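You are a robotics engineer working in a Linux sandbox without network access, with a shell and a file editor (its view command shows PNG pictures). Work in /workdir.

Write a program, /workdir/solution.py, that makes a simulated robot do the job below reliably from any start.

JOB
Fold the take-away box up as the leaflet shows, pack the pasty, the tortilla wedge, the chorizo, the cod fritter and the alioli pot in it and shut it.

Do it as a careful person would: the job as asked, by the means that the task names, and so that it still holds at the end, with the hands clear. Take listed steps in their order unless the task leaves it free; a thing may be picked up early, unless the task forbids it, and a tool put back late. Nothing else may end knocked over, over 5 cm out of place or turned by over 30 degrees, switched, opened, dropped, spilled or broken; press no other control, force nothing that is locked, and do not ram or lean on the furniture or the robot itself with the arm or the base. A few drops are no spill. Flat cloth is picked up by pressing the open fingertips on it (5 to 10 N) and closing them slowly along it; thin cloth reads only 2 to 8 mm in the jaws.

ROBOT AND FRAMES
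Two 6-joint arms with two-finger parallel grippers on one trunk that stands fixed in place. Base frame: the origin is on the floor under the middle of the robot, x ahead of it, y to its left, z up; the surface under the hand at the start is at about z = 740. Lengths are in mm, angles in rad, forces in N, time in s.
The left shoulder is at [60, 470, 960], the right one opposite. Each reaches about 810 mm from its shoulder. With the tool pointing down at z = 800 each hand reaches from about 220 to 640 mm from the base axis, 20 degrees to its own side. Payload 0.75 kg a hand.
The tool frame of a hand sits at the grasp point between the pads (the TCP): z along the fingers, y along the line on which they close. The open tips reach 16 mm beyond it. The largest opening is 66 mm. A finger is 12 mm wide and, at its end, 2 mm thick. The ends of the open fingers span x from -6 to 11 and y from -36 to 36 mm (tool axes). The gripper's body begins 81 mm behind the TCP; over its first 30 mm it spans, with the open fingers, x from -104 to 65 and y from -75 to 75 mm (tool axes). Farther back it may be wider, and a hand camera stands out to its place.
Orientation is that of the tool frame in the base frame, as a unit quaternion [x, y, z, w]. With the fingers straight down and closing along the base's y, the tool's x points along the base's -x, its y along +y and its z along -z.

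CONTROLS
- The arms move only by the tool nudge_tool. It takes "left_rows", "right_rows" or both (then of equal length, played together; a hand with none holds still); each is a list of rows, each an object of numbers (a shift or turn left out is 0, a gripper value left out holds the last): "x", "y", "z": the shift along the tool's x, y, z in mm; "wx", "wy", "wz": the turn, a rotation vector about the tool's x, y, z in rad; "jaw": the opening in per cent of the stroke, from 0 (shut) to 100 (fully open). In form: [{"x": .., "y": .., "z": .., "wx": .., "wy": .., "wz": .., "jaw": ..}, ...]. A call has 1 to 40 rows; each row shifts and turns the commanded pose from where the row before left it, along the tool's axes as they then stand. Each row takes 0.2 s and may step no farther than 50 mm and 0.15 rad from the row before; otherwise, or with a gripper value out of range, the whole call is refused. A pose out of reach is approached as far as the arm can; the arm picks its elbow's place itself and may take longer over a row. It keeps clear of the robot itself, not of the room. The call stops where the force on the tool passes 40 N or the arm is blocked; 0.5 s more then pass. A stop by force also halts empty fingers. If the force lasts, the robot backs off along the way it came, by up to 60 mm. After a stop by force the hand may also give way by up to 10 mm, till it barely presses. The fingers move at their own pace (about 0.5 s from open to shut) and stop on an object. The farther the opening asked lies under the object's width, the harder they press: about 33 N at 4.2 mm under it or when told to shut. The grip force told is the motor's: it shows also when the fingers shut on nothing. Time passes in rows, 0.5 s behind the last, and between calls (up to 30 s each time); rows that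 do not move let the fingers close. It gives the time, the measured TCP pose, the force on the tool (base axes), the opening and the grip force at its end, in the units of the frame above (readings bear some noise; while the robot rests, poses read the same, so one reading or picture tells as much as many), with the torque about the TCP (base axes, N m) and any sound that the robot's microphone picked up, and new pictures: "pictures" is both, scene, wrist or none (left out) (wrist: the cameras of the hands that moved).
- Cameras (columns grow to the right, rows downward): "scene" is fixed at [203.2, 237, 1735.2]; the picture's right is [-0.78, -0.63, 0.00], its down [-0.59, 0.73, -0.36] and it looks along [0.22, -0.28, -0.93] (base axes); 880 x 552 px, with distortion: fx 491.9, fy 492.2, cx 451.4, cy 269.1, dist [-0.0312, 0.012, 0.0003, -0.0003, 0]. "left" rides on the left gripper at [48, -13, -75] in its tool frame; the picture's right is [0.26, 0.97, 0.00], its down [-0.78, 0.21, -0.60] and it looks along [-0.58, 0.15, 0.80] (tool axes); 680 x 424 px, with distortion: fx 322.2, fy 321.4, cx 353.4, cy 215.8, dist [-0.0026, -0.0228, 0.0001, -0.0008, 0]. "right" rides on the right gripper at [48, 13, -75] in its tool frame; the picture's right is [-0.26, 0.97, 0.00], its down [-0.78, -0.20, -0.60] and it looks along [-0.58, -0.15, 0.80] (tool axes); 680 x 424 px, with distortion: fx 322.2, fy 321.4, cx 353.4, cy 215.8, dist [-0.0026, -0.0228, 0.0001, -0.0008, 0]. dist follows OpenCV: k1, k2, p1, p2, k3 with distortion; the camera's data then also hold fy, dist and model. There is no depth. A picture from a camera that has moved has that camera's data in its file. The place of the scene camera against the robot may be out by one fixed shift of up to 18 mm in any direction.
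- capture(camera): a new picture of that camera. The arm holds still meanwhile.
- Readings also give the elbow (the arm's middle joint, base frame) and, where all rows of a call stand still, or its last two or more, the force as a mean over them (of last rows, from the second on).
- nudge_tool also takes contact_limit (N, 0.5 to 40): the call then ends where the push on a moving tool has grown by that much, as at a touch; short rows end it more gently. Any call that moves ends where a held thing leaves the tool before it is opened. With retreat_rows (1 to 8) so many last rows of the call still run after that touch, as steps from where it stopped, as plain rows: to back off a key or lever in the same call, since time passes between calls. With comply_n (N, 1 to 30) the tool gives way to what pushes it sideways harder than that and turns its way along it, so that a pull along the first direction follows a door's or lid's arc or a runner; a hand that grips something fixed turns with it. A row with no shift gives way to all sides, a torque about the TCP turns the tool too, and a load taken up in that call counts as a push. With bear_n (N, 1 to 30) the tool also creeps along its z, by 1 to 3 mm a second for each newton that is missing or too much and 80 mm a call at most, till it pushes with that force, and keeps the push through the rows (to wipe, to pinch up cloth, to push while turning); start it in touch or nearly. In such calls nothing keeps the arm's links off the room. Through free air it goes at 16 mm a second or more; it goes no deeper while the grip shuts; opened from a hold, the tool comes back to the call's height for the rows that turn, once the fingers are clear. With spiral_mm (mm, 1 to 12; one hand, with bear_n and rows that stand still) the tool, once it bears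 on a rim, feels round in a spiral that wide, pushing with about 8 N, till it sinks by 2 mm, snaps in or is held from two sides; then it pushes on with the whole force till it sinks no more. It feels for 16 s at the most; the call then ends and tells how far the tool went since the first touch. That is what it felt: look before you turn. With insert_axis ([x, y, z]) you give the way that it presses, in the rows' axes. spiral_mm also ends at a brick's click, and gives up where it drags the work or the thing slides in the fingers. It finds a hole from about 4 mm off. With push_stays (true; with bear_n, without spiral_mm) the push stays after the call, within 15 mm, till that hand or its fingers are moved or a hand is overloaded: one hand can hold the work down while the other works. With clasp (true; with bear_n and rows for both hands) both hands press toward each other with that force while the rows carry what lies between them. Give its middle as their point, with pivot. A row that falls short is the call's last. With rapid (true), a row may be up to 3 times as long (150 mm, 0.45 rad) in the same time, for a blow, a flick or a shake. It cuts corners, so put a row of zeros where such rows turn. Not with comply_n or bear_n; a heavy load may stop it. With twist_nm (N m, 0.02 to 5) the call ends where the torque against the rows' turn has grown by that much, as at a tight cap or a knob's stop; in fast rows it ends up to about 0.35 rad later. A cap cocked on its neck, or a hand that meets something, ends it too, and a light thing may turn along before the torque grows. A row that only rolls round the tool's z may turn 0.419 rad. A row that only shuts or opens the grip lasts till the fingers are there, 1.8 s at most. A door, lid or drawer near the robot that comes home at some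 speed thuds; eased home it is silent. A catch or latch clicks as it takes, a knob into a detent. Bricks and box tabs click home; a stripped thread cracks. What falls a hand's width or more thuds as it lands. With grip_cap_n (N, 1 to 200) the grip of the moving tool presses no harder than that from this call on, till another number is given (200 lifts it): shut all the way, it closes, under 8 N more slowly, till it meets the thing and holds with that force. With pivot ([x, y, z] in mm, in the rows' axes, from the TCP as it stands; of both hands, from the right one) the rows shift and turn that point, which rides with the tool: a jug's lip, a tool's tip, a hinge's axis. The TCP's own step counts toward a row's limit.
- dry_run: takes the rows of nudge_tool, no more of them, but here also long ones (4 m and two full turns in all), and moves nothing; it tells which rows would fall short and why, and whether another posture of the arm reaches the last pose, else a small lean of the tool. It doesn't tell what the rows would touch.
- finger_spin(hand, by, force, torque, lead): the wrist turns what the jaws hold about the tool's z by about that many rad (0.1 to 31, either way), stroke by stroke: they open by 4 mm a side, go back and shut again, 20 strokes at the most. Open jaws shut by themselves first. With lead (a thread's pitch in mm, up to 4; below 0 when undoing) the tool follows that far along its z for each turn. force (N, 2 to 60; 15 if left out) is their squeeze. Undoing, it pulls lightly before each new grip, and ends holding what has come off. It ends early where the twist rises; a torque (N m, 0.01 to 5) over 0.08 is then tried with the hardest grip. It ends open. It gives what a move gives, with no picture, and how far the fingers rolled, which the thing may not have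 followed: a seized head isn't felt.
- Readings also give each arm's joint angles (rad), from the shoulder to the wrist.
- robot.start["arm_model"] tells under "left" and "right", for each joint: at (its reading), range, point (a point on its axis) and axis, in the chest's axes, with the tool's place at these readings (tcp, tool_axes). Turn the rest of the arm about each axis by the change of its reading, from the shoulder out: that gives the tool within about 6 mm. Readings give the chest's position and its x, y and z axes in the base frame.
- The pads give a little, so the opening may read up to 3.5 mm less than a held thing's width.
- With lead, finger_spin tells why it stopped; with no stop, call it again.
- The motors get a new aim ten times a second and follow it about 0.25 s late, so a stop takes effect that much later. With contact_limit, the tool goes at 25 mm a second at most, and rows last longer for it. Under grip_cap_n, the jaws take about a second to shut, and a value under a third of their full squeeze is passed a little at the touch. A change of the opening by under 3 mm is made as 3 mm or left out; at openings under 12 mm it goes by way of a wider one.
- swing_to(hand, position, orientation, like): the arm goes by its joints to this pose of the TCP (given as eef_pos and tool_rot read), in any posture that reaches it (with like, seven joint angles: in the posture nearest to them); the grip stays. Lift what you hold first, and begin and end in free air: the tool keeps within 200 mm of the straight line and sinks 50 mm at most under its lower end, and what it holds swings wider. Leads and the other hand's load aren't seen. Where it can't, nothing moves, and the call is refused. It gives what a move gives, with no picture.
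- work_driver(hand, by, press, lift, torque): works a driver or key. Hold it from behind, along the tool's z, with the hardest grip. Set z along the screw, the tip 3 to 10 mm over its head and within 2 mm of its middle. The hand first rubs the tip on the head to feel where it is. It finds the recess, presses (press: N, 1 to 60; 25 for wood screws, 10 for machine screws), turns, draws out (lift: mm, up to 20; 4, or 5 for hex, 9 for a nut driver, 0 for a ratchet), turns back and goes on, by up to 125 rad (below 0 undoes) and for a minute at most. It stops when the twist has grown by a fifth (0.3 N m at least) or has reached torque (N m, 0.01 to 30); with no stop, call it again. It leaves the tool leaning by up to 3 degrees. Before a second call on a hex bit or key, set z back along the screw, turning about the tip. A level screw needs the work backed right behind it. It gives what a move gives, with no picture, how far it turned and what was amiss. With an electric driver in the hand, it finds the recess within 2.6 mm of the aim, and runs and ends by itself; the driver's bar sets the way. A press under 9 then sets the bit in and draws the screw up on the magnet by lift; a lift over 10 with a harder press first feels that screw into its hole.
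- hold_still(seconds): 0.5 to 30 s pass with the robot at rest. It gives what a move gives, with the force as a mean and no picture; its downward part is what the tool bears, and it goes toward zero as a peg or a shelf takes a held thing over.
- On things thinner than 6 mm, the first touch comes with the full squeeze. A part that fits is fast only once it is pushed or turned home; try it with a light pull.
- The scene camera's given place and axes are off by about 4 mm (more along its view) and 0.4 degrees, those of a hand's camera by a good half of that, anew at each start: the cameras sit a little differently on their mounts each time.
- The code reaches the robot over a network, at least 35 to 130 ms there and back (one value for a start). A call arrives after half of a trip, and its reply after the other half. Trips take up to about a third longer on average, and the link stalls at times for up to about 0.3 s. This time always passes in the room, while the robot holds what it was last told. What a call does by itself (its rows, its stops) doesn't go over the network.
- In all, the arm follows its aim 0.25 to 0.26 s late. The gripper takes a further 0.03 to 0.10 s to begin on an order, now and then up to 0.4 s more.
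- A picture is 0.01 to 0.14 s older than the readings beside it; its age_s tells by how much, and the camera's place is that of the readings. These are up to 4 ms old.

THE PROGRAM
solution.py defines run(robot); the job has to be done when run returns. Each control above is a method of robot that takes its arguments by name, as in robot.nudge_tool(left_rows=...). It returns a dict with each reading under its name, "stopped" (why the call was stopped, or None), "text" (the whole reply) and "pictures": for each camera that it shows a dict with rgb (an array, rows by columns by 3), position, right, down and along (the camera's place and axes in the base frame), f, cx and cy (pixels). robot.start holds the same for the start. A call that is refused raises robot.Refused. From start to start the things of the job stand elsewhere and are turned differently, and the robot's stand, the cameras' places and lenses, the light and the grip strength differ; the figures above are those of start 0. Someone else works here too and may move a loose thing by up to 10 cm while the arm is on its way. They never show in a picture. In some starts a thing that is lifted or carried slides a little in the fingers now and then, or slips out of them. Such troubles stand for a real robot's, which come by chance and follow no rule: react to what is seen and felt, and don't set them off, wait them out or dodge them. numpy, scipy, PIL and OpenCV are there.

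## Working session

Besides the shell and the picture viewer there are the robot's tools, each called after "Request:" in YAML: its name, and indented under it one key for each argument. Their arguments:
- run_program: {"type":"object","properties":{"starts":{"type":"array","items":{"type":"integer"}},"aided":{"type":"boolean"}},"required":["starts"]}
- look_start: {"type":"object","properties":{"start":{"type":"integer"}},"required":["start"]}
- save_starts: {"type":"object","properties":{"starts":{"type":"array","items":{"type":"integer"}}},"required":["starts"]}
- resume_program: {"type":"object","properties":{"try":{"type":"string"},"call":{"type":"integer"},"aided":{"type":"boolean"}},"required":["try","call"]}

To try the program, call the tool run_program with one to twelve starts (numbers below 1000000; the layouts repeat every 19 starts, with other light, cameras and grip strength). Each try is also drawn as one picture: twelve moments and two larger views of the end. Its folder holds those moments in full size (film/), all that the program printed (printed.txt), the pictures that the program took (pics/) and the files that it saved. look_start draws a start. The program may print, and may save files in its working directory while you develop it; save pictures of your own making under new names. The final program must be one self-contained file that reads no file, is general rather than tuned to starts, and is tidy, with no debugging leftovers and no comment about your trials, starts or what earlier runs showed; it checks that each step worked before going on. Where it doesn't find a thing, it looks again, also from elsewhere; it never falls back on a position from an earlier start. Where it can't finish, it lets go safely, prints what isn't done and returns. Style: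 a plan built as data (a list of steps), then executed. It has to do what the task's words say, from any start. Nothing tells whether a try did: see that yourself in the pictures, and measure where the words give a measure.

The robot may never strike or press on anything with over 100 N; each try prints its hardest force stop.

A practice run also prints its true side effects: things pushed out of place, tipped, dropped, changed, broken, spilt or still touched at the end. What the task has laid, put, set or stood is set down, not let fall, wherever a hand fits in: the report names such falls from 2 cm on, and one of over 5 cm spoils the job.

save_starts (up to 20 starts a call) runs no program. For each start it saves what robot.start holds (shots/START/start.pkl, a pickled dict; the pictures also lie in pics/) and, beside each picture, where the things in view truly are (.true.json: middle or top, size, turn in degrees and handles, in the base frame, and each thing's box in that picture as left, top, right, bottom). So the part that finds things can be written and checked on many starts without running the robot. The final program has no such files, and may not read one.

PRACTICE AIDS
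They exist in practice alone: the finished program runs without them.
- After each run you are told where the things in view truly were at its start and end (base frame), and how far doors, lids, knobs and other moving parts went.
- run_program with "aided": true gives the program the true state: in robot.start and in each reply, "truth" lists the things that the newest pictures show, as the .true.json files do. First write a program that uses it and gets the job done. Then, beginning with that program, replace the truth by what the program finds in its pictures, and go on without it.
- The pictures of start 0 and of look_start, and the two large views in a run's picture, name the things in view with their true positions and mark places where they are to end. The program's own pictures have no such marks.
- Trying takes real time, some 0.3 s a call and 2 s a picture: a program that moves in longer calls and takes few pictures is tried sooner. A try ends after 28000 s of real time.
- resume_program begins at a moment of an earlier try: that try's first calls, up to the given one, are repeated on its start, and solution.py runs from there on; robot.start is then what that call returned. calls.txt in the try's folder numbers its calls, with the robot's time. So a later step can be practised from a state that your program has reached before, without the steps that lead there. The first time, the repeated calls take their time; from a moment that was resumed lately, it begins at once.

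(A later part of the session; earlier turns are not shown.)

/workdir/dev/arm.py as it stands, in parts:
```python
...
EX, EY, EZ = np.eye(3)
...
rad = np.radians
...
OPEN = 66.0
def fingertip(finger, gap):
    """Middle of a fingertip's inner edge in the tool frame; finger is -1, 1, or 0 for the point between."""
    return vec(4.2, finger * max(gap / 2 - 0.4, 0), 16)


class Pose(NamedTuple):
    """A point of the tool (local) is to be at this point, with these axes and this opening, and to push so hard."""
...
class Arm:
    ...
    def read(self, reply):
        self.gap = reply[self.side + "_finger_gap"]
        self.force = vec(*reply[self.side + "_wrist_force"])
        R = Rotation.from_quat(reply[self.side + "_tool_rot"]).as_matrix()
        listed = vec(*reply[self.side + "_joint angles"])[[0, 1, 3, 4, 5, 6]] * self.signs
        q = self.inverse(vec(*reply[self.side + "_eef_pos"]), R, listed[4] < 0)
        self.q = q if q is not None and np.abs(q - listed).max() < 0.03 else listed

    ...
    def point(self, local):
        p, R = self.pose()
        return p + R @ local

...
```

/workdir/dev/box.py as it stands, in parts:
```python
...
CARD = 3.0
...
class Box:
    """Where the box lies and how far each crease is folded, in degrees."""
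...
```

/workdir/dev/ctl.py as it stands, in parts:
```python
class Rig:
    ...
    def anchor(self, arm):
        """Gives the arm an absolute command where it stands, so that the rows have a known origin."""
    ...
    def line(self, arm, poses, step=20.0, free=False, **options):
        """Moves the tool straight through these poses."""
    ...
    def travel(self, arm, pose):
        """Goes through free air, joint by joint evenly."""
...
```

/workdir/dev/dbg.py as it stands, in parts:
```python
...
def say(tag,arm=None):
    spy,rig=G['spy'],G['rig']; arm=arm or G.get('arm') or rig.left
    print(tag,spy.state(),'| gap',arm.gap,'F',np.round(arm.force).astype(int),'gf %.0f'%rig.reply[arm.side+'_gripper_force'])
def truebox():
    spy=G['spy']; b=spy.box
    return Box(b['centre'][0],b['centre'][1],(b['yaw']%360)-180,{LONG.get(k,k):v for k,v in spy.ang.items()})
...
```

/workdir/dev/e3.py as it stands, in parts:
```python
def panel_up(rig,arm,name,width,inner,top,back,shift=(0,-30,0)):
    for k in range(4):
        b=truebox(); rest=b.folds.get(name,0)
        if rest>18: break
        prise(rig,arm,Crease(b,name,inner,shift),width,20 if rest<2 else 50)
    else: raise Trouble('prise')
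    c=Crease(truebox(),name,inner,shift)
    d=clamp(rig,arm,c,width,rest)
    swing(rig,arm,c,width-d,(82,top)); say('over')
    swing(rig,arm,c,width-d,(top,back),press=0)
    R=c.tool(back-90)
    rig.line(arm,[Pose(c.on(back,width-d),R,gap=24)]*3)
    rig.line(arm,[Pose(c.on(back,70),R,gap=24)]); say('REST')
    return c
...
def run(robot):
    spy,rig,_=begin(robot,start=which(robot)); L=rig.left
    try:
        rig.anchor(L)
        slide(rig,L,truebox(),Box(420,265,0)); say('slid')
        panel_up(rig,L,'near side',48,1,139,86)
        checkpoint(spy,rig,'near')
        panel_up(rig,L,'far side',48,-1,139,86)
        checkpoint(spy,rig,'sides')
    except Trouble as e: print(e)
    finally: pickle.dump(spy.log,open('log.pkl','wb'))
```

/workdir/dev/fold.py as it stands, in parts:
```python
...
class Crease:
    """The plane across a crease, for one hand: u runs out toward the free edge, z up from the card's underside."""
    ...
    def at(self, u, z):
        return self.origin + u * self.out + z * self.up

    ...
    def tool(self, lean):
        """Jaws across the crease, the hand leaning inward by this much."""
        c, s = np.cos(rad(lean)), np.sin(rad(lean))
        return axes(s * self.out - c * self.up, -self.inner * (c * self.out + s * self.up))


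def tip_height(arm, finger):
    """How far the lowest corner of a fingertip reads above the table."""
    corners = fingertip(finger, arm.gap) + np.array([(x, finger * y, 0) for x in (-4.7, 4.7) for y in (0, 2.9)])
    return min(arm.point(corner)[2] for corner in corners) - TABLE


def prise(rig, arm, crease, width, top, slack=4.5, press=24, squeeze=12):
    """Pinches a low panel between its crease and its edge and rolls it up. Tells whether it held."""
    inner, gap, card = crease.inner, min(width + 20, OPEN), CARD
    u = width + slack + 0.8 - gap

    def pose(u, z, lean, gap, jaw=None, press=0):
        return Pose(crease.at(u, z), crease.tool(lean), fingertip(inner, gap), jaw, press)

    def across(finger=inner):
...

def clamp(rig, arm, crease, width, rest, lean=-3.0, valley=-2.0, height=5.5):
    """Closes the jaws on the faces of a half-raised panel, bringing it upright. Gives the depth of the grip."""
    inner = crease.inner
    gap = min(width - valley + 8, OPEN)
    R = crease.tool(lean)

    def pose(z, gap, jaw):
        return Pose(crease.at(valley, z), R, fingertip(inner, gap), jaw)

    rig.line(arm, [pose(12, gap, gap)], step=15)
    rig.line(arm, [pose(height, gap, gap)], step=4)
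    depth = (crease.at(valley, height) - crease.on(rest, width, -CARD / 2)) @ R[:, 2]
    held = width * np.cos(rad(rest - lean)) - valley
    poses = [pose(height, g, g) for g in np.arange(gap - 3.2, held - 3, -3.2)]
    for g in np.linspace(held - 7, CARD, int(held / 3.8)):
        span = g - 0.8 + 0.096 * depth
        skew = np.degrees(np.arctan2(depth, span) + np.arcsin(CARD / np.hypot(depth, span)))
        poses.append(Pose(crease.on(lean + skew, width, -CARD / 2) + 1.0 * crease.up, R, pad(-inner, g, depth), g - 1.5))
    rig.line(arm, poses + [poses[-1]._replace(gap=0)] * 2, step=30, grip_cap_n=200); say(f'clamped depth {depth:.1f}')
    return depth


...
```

```bash
cd /workdir/dev
python3 - <<'EOF'
s=open('fold.py').read()
a=s.index('def prise('); b=s.index('def clamp(')
s=s[:a]+'''def prise(rig, arm, crease, width, squeeze=17, top=46):
    """Pinches a flat panel between its crease and its edge and rolls it part way up."""
    inner, gap = crease.inner, min(width + 18, OPEN)
    u = width + 5.3 - gap

    def pose(u, z, lean, gap, jaw=None, down=0, inward=0):
        return Pose(crease.at(u, z), crease.tool(lean), fingertip(inner, gap), jaw, -down * EZ - inward * crease.out)

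    def across(finger=inner):
        return (arm.point(fingertip(finger, arm.gap)) - crease.origin) @ crease.out

    rig.travel(arm, pose(u, 50, -6, gap, gap))
    rig.line(arm, [pose(u, 13, -6, gap)], step=12, grip_cap_n=200)
    rig.line(arm, [pose(u, 5, -6, gap), pose(u, 6.5, -6, gap, down=16)], step=3)
    table = tip_height(arm, -inner)
    rig.line(arm, [pose(u, CARD, lean, gap, down=18) for lean in (-3, 0)], step=5)
    card = tip_height(arm, inner)
    level = -np.degrees((card - table + 0.6) / gap)
    rig.line(arm, [pose(u, card, level - 1.5, gap, down=10)] + [pose(u, card, level, gap, down=20)] * 3, step=5, bear_n=20)
    rig.line(arm, [pose(u, card, level, gap, 0, 20)] * 5, grip_cap_n=12)
    held = arm.gap; say(f'lev {table:.1f} {card:.1f} pinch u {across():.1f} h {tip_height(arm,-inner)-table:.1f}')
    u += (gap - held) / 2
    rig.line(arm, [pose(u - 2 * t, card, level + lean, held, None, 20, 9) for t, lean in enumerate((0, 0, 1, 2.5, 4))], bear_n=21)
    rig.line(arm, [pose(u - 8, card, level + 4, held, 0, 20, 9)] * 2, grip_cap_n=squeeze); say(f'  firm u {across():.1f}')
    rig.line(arm, [pose(u - 7 - lean / 4, card, level + lean, held, None, 20, 9) for lean in np.linspace(6, 24, 8)], bear_n=21); say(f'  24 u {across():.1f}')
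    back = level + 24
    if arm.gap > width - 6:
        rig.line(arm, [pose(u - 13, card, level + top, held, None, 14, 9)], step=8); say(f'  top u {across():.1f}')
    held = arm.gap
    rig.line(arm, [pose(u - 6, card, back, held, None, 6)], step=12)
    rig.line(arm, [pose(u - 6, card, back, held, None, 0)] * 3, bear_n=2)
    rig.line(arm, [pose(u - 6, card + 1, back, g, g) for g in np.linspace(held, gap, 4)[1:]], grip_cap_n=200)
    rig.line(arm, [pose(u - 6, 15, back, gap), pose(u, 60, 0, gap)], step=15); off=arm.pose()[0]-arm.pose(arm.aim)[0]
    rig.anchor(arm); say(f'  up {off}')


def roll(rig, arm, crease, width, rest, top=50):
    """Pinches a panel that stands off the table and rolls it farther up."""
    inner, held = crease.inner, width * np.cos(rad(rest)) + 3
    gap = min(held + 12, OPEN)

    def pose(u, z, lean, gap, jaw=None, down=0):
        return Pose(crease.at(u, z), crease.tool(lean), fingertip(inner, gap), jaw, -down * EZ - down / 3 * crease.out)

    rig.travel(arm, pose(-5, 55, -2, gap, gap))
    rig.line(arm, [pose(-5, 10, -2, gap)], step=12)
    rig.line(arm, [pose(-5, 2, -2, gap), pose(-5, CARD, -2, gap, down=14)], step=3)
    rig.line(arm, [pose(-5, CARD, -2, g, g, 14) for g in np.linspace(gap, held + 3, 3)[1:]] + [pose(-5, CARD, -2, held, 0, 14)] * 3, grip_cap_n=13)
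    held = arm.gap; say('pinch')
    rig.line(arm, [pose(-5, CARD, top, held, 0, 14)], step=9); say('  rolled')
    held, back = arm.gap, min(top * 0.3, 20)
    rig.line(arm, [pose(-5, CARD, back, held, None, 4)], step=12)
    rig.line(arm, [pose(-5, CARD + 2, back, g, g) for g in np.linspace(held, gap, 4)[1:]], grip_cap_n=200)
    rig.line(arm, [pose(-5, 55, 0, gap)], step=15); say('  up')


'''+s[b:]
s=s.replace("    rig.line(arm, [pose(12, gap, gap)], step=15)\n","    rig.travel(arm, pose(55, gap, gap))\n    rig.line(arm, [pose(12, gap, gap)], step=15)\n")
open('fold.py','w').write(s)
s=open('e3.py').read()
a=s.index("    for k in range(4)"); b=s.index("    else: raise")
s=s[:a]+'''    for k in range(6):
        b=truebox(); rest=b.folds.get(name,0); c=Crease(b,name,inner,shift)
        if rest>28: break
        if rest<4: prise(rig,arm,c,width)
        else: roll(rig,arm,c,width,rest)
'''+s[b:]
s=s.replace("Box(420,265,0)","Box(410,270,0)")
open('e3.py','w').write(s)
EOF
../build.sh arm.py ctl.py box.py fold.py dbg.py e3.py
```

```text
(no output)
```

Request:
run_program:
  starts: [0]
  aided: true

```text
start 0: the program ran to its end; ended at 169 s after 90 calls; force stops 3, the hardest at 40 N; side effects: none; picture: runs/031_start0/film.png
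truly, at the start (base frame, mm): take-away box middle [458.0, 229.0, 741.0], turned 180.0 degrees; pasty middle [328.0, -305.0, 754.0], turned -86.0 degrees; take-away box inside top [458.0, 227.0, 743.0], turned 180.0 degrees; tortilla wedge middle [390.0, -305.0, 757.0], turned -90.0 degrees; chorizo middle [452.0, -305.0, 756.0], turned -96.0 degrees; cod fritter middle [510.0, -305.0, 758.0], turned -82.0 degrees; alioli pot middle [572.0, -305.0, 759.0], turned -90.0 degrees; black order tray middle [450.0, -305.0, 746.0], turned -90.0 degrees; take-away box right back ear middle [338.0, 104.0, 741.0], turned to 0.0 degrees (shut 90.0, open 0.0); take-away box right lid wing middle [347.0, -20.0, 741.0], turned to 0.0 degrees (shut 90.0, open 0.0); take-away box lid flap middle [458.0, -133.0, 741.0], turned to 0.0 degrees (shut 90.0, open 0.0); take-away box back wall middle [458.0, 103.0, 741.0], turned to -0.0 degrees (shut 90.0, open 0.0); take-away box lid middle [458.0, -17.0, 741.0], turned to 0.0 degrees (shut 90.0, open 0.0); take-away box right side middle [338.0, 229.0, 741.0], turned to 0.0 degrees (shut 90.0, open 0.0); take-away box left lid wing middle [569.0, -21.0, 741.0], turned to 0.0 degrees (shut 90.0, open 0.0); take-away box left back ear middle [578.0, 104.0, 741.0], turned to 0.0 degrees (shut 90.0, open 0.0)
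truly, at the end (base frame, mm): take-away box middle [539.0, 236.0, 742.0], turned 179.0 degrees; pasty middle [328.0, -305.0, 754.0], turned -86.0 degrees; take-away box inside top [539.0, 234.0, 743.0], turned 179.0 degrees; tortilla wedge middle [390.0, -305.0, 757.0], turned -90.0 degrees; chorizo middle [452.0, -305.0, 756.0], turned -96.0 degrees; cod fritter middle [510.0, -305.0, 758.0], turned -82.0 degrees; alioli pot middle [572.0, -305.0, 759.0], turned -90.0 degrees; take-away box right side middle [418.0, 239.0, 742.0], turned to 0.1 degrees (shut 90.0, open 0.0); take-away box right back ear middle [415.0, 114.0, 742.0], turned to 0.2 degrees (shut 90.0, open 0.0); take-away box back wall middle [536.0, 110.0, 741.0], turned to -0.0 degrees (shut 90.0, open 0.0); take-away box right front ear middle [422.0, 366.0, 742.0], turned to 0.1 degrees (shut 90.0, open 0.0); take-away box front wall middle [542.0, 361.0, 742.0], turned to 0.1 degrees (shut 90.0, open 0.0); take-away box right lid wing middle [421.0, -11.0, 742.0], turned to 0.0 degrees (shut 90.0, open 0.0); take-away box wall top middle [543.0, 389.0, 742.0], turned to -0.0 degrees (shut 90.0, open 0.0); take-away box lid middle [532.0, -11.0, 741.0], turned to 0.0 degrees (shut 90.0, open 0.0); take-away box inner wall middle [544.0, 416.0, 742.0], turned to 0.0 degrees (shut 90.0, open 0.0)
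truly, parts that move: take-away box right back ear turns from 90 (shut) to 0 (open) degrees: 0 at the start, 0 to 0.2 on the way, 0.2 at the end; take-away box right lid wing turns from 90 (shut) to 0 (open) degrees: 0 at the start, 0 to 0 on the way, 0 at the end; take-away box lid flap turns from 90 (shut) to 0 (open) degrees: 0 at the start, 0 to 0 on the way, 0 at the end; take-away box back wall turns from 90 (shut) to 0 (open) degrees: -0 at the start, -0 to -0 on the way, -0 at the end; take-away box lid turns from 90 (shut) to 0 (open) degrees: 0 at the start, 0 to 0 on the way, 0 at the end; take-away box right side turns from 90 (shut) to 0 (open) degrees: 0 at the start, 0 to 4.4 on the way, 0.1 at the end; take-away box left lid wing turns from 90 (shut) to 0 (open) degrees: 0 at the start, 0 to 0 on the way, 0 at the end; take-away box left back ear turns from 90 (shut) to 0 (open) degrees: 0 at the start, 0 to 0.5 on the way, 0.5 at the end
-8.1 h 0.2 #12 box [420, 259, 741] y-178 t0  | gap 57.7 F [ 0 -1 19] gf 9
stop: stopped in row 5 (left hand): the force on the tool passed its limit at 40 N (the readings are from after the stop); the commanded pose is now the measured one
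  firm u -1.8 #14 box [438, 259, 741] y-179 t0  | gap 20.2 F [-6  3  7] gf 0
  24 u 2.0 #15 box [435, 259, 741] y-179 t0  | gap 0.0 F [-9  5 20] gf 14
  up [ 2.8 -2.4 -3.3] #20 box [453, 253, 742] y-177 t0  | gap 66.1 F [0 1 0] gf 0
lev 0.0 3.6 pinch u -6.7 h -0.1 #26 box [451, 252, 741] y-177 t0  | gap 57.1 F [-3  3 22] gf 10
stop: stopped in row 5 (left hand): the force on the tool passed its limit at 40 N (the readings are from after the stop); the commanded pose is now the measured one
  firm u -1.8 #28 box [473, 252, 741] y-178 t0  | gap 19.6 F [-6  5  9] gf 0
  24 u 1.2 #29 box [469, 252, 741] y-178 t0  | gap 0.0 F [-10   5  21] gf 23
  up [ 3.5 -1.9 -2.8] #34 box [483, 244, 742] y-178 t0  | gap 66.1 F [ 1 -1 -2] gf 0
lev 0.1 3.8 pinch u -6.9 h 0.1 #40 box [481, 243, 741] y-178 t0  | gap 57.4 F [-3  2 23] gf 10
  firm u -12.5 #42 box [491, 242, 741] y-178 t0 sideN=4 | gap 52.1 F [-12   5  23] gf 16
  24 u -4.1 #43 box [486, 246, 741] y-178 t0  | gap 0.0 F [-1 -2 14] gf 0
  up [ 2.1 -1.6 -3.7] #48 box [497, 240, 742] y-180 t0  | gap 65.8 F [ 3 -3 -1] gf 0
lev 0.2 3.6 pinch u -9.2 h 0.0 #54 box [496, 240, 741] y-179 t0  | gap 58.0 F [-1  1 20] gf 10
stop: stopped in row 5 (left hand): the force on the tool passed its limit at 40 N (the readings are from after the stop); the commanded pose is now the measured one
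  firm u -0.6 #56 box [511, 243, 741] y179 t0  | gap 21.8 F [-3  1  7] gf 0
  24 u 2.3 #57 box [509, 244, 741] y179 t0  | gap 0.0 F [-10   5  20] gf 0
  up [ 1.7 -1.3 -4.5] #62 box [519, 238, 741] y179 t0  | gap 66.1 F [-1  0 -1] gf 0
lev 0.4 3.6 pinch u -10.5 h -0.0 #68 box [519, 238, 741] y179 t0  | gap 59.1 F [-1  1 24] gf 10
  firm u -14.0 #70 box [527, 235, 741] y179 t0 sideN=4 | gap 53.5 F [-15   7  25] gf 16
  24 u -8.3 #71 box [525, 237, 742] y179 t0  | gap 9.0 F [-1 -1 16] gf 0
  up [-0.1 -1.6 -5.7] #76 box [527, 236, 742] y179 t0  | gap 66.1 F [-1  0 -2] gf 0
lev 0.4 3.8 pinch u -8.9 h 0.0 #82 box [527, 236, 741] y179 t0  | gap 57.4 F [-2  2 21] gf 10
  firm u -14.6 #84 box [537, 233, 741] y179 t0 sideN=4 | gap 52.9 F [-11   2  24] gf 16
  24 u -8.8 #85 box [534, 237, 741] y179 t0  | gap 10.1 F [ 0 -1 13] gf 0
  up [ 0.2 -1.2 -4.6] #90 box [539, 236, 742] y179 t0  | gap 65.8 F [-1  1 -1] gf 0
prise
```

```bash
cd /workdir; ls; ls dev
```

```text
build.sh
dev
mont.py
pics
rect.py
runs
shots
solution.py
start0
view
arm.py
box.py
cal1.pkl
cal1.py
cal2.py
cal3.py
ctl.py
dbg.py
e1.py
e2.py
e3.py
e4.py
e5.py
e_cal.py
e_servo.py
e_shape.py
errs.pkl
fold.py
kin.py
lg.py
servo.py
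servo2.py
shp.py
tips.py
```

```bash
cd /workdir/dev; cat arm.py ctl.py
```

```text
"""Folds the take-away box, packs the five foods in it and shuts it."""
from typing import NamedTuple

import cv2
import numpy as np
from scipy.ndimage import map_coordinates
from scipy.optimize import least_squares
from scipy.spatial.transform import Rotation

# ---------------------------------------------------------------- geometry

EX, EY, EZ = np.eye(3)
TABLE = 740.0
rad = np.radians


class Trouble(Exception):
    """A step can't be done."""


def vec(*v):
    return np.array(v, float)


def unit(v):
    return np.asarray(v, float) / np.linalg.norm(v)


def turn(v):
    return cv2.Rodrigues(np.asarray(v, float))[0]


def turn_vector(R):
    return Rotation.from_matrix(R).as_rotvec()


def rx(a):
    c, s = np.cos(a), np.sin(a)
    return np.array([[1, 0, 0], [0, c, -s], [0, s, c]])


def ry(a):
    c, s = np.cos(a), np.sin(a)
    return np.array([[c, 0, s], [0, 1, 0], [-s, 0, c]])


def rz(a):
    c, s = np.cos(a), np.sin(a)
    return np.array([[c, -s, 0], [s, c, 0], [0, 0, 1]])


def wrap(a):
    return (a + np.pi) % (2 * np.pi) - np.pi


def axes(z, y):
    """Tool axes with the fingers along z, closing as nearly along y as may be."""
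    z = unit(z)
    y = unit(np.asarray(y, float) - z * np.dot(y, z))
    return np.stack([np.cross(y, z), y, z], 1)


def hand(closing, lean=0.0, toward=0.0):
    """Tool axes, in degrees: pointing down and closing along one bearing, then pointed toward another."""
    upright = axes(-EZ, rz(rad(closing)) @ EX)
    return turn(-(rz(rad(toward)) @ EY) * rad(lean)) @ upright


# ---------------------------------------------------------------- the arms

JOINT_RANGE = np.array([[-3.054, 3.054], [-1.815, 1.2217], [0.035, 3.107],
                        [-3.054, 3.054], [-1.8326, 2.199], [-3.054, 3.054]])
UPPER_ARM, FOREARM, WRIST_TO_TCP = vec(59.55, 0, 300), 300.0, 199.7
COMPLIANCE = vec(7.6, 3.2, 3.0, 14, 4.5, 30) / 1000  # rad per N m
OPEN = 66.0


def fingertip(finger, gap):
    """Middle of a fingertip's inner edge in the tool frame; finger is -1, 1, or 0 for the point between."""
    return vec(4.2, finger * max(gap / 2 - 0.4, 0), 16)


class Pose(NamedTuple):
    """A point of the tool (local) is to be at this point, with these axes and this opening, and to push so hard."""
    point: np.ndarray
    axes: np.ndarray
    local: np.ndarray = fingertip(0, 0)
    gap: float = None
    push: np.ndarray = np.zeros(3)


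class Arm:
    """One arm: its kinematics, how it differs from its readings, and how it trails its command."""

    def __init__(self, side, reply):
        self.side = side
        model = reply["arm_model"][side]
        self.shoulder = vec(*model["point"][1]) + np.round(reply["chest position"], -1)
        self.signs = vec(-1, 1, 1, -1, 1, -1) if side == "left" else np.ones(6)
        self.errors = np.zeros(15)  # joint offsets, shift of the base, shift and turn of the camera
        self.read(reply)
        self.take_command(self.q)

    def read(self, reply):
        self.gap = reply[self.side + "_finger_gap"]
        self.force = vec(*reply[self.side + "_wrist_force"])
        R = Rotation.from_quat(reply[self.side + "_tool_rot"]).as_matrix()
        listed = vec(*reply[self.side + "_joint angles"])[[0, 1, 3, 4, 5, 6]] * self.signs
        q = self.inverse(vec(*reply[self.side + "_eef_pos"]), R, listed[4] < 0)
        self.q = q if q is not None and np.abs(q - listed).max() < 0.03 else listed

    def chain(self, q):
        """Points on the six axes, their directions, and the tool's pose."""
        waist = rz(q[0])
        upper = waist @ ry(q[1])
        fore = upper @ ry(q[2])
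        rolled = fore @ rz(q[3])
        R = rolled @ ry(q[4]) @ rz(q[5])
        elbow = self.shoulder + upper @ UPPER_ARM
        wrist = elbow + fore[:, 2] * FOREARM
        points = [self.shoulder, self.shoulder, elbow, wrist, wrist, wrist]
        directions = [EZ, waist[:, 1], waist[:, 1], fore[:, 2], rolled[:, 1], R[:, 2]]
        return points, directions, wrist + R[:, 2] * WRIST_TO_TCP, R

    def forward(self, q):
        return self.chain(q)[2:]

    def inverse(self, p, R, flipped=False):
        w = p - R[:, 2] * WRIST_TO_TCP - self.shoulder
        length, crook = np.linalg.norm(UPPER_ARM), np.arctan2(UPPER_ARM[0], UPPER_ARM[2])
        cosine = (w @ w - length ** 2 - FOREARM ** 2) / (2 * length * FOREARM)
        if abs(cosine) > 1:
            return None
        bend = np.arccos(cosine)
        q0 = np.arctan2(w[1], w[0])
        q1 = (np.arctan2(np.hypot(w[0], w[1]), w[2]) - crook
              - np.arctan2(FOREARM * np.sin(bend), length + FOREARM * cosine))
        M = (rz(q0) @ ry(q1 + bend + crook)).T @ R
        q3, q4, q5 = np.arctan2(M[1, 2], M[0, 2]), np.arccos(np.clip(M[2, 2], -1, 1)), np.arctan2(M[2, 1], -M[2, 0])
        if flipped:
            q3, q4, q5 = wrap(q3 + np.pi), -q4, wrap(q5 + np.pi)
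        return vec(q0, q1, bend + crook, q3, q4, q5)

    def pose(self, q=None, errors=None):
        """Where the tool truly is at these readings."""
        e = self.errors if errors is None else errors
        p, R = self.forward((self.q if q is None else q) + e[:6])
        return p + e[6:9], R

    def point(self, local):
        p, R = self.pose()
        return p + R @ local

    def solve(self, p, R):
        """The readings that put the tool truly there, or None where the joints can't do it."""
        q = self.inverse(p - self.errors[6:9], R)
        if q is None:
            return None
        q = q - self.errors[:6]
        inside = np.minimum(q - JOINT_RANGE[:, 0], JOINT_RANGE[:, 1] - q).min() > 0.04
        return q if inside and q[2] > 0.35 and q[4] > 0.12 else None

    def lag(self, q):
        """Reading minus command, per joint, while it turns forward and while it turns backward."""
        points, directions, _, R = self.chain(q)
        elbow, wrist = points[2], points[3]
        masses = [(0.79, 0.3 * self.shoulder + 0.7 * elbow), (0.73, 0.37 * elbow + 0.63 * wrist),
                  (0.72, wrist + 91 * R[:, 2] - 12 * R[:, 0])]
        out = np.cross(directions[1], EZ)
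        shoulder = sum(m * (c - self.shoulder) @ out for m, c in masses) * 9.81e-3
        bend = sum(m * (c - elbow) @ out for m, c in masses[1:]) * 9.81e-3
        roll = 0.08 * np.cross(masses[2][1] - wrist, -EZ) @ directions[3]
        return (vec(-3, 1.5 + 0.5 * shoulder, -4 + bend, roll - 3, -3.8, -2.5) / 1000,
                vec(3, 4 + 4.25 * shoulder, -1.2 + 5.9 * max(bend, 0), roll + 3, 3.8, 2.5) / 1000)

    def strain(self, q, point, push):
        """How far the joints give when the tool pushes at this point."""
        points, directions = self.chain(q)[:2]
        return COMPLIANCE * [d @ np.cross(point - a, push) / 1000 for a, d in zip(points, directions)]

    def commands(self, path, last):
        """Joint commands under which the soft joints run on from last along this path."""
        out = []
        for q in path:
            self.heading = np.clip(self.heading + (q - last) / 0.003, 0, 1)
            ahead, behind = self.lag(q)
            out.append(q - behind + self.heading * (behind - ahead))
            last = q
        return out

    def take_command(self, q):
        """Notes a joint command that was reached by other means than a known path."""
        ahead, behind = self.lag(q)
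        self.command, self.aim, self.strained, self.push = self.forward(q), self.q, self.q, np.zeros(3)
        self.heading = np.clip((behind - (self.q - q)) / (behind - ahead), 0, 1)

    def rows(self, commands, gaps):
        p, R = self.command
        out = []
        for q, gap in zip(commands, gaps):
            P, Q = self.forward(q)
            row = dict(zip(("x", "y", "z", "wx", "wy", "wz"), map(float, np.r_[R.T @ (P - p), turn_vector(R.T @ Q)])))
            if gap is not None:
                row["jaw"] = float(np.clip(gap / OPEN * 100, 0, 100))
            out.append(row)
            p, R = P, Q
        return out


class Rig:
    """The robot: moves its arms and takes its pictures."""

    def __init__(self, robot):
        self.robot = robot
        self.arms = {side: Arm(side, robot.start) for side in ("left", "right")}
        self.left, self.right = self.arms.values()
        self.reply = robot.start

    def call(self, name, **arguments):
        self.reply = getattr(self.robot, name)(**arguments)
        for arm in self.arms.values():
            arm.read(self.reply)
        return self.reply

    def anchor(self, arm):
        """Gives the arm an absolute command where it stands, so that the rows have a known origin."""
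        q = arm.q - sum(arm.lag(arm.q)) / 2
        p, R = arm.forward(q)
        like = np.insert(q * arm.signs, 2, 0.0)
        self.call("swing_to", hand=arm.side, position=p.tolist(), like=like.tolist(),
                  orientation=Rotation.from_matrix(R).as_quat().tolist())
        arm.take_command(q)

    def play(self, arm, path, free=False, **options):
        """Runs along a path of (joint readings, their strain, opening, push), a row for each. Tells whether it got through."""
        for first in range(0, len(path), 40):
            joints, strains, gaps, pushes = zip(*path[first:first + 40])
            strained = np.add(joints, strains)
            commands = arm.commands(strained, arm.q if free and not first else arm.strained)
            reply = self.call("nudge_tool", **{arm.side + "_rows": arm.rows(commands, gaps)}, **options)
            if reply["stopped"] or any("out of reach" in key for key in reply):
                print("stop:", reply["stopped"] or [v for k, v in reply.items() if "out of reach" in k])
                arm.take_command(arm.q)
                return False
            arm.command, arm.aim, arm.strained, arm.push = arm.forward(commands[-1]), joints[-1], strained[-1], pushes[-1]
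        return True

    def line(self, arm, poses, step=20.0, free=False, **options):
        """Moves the tool straight through these poses."""
        (p, R), before = arm.pose(arm.aim), arm.push
        path = []
        for target, Q, local, gap, push in poses:
            start, swing = p + R @ local, turn_vector(R.T @ Q)
            count = int(np.ceil(max(np.linalg.norm(target - start) / step, np.linalg.norm(swing) * 150 / step,
                                    np.linalg.norm(swing) / 0.11, np.linalg.norm(push - before) / 7, 1)))
            for t in np.arange(1, count + 1) / count:
                S, point, force = R @ turn(swing * t), start + (target - start) * t, before + (push - before) * t
                q = arm.solve(point - S @ local, S)
                if q is None:
                    raise Trouble(f"the {arm.side} hand can't reach {np.round(target)}")
                path.append((q, arm.strain(q, point, force), gap, force))
            p, R, before = target - Q @ local, Q, push
        return self.play(arm, path, free, **options)

    def travel(self, arm, pose):
        """Goes through free air, joint by joint evenly."""
        goal = arm.solve(pose.point - pose.axes @ pose.local, pose.axes)
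        if goal is None:
            raise Trouble(f"the {arm.side} hand can't reach {np.round(pose.point)}")
        change = goal - arm.aim
        count = int(np.ceil(max(np.abs(change[:3]).sum() / 0.07, np.abs(change[3:]).sum() / 0.09, 1)))
        return self.play(arm, [(arm.aim + change * t, np.zeros(6), pose.gap, np.zeros(3)) for t in np.arange(1, count + 1) / count], True)

    def picture(self, camera):
        return self.robot.capture(camera=camera)["pictures"][camera]
```

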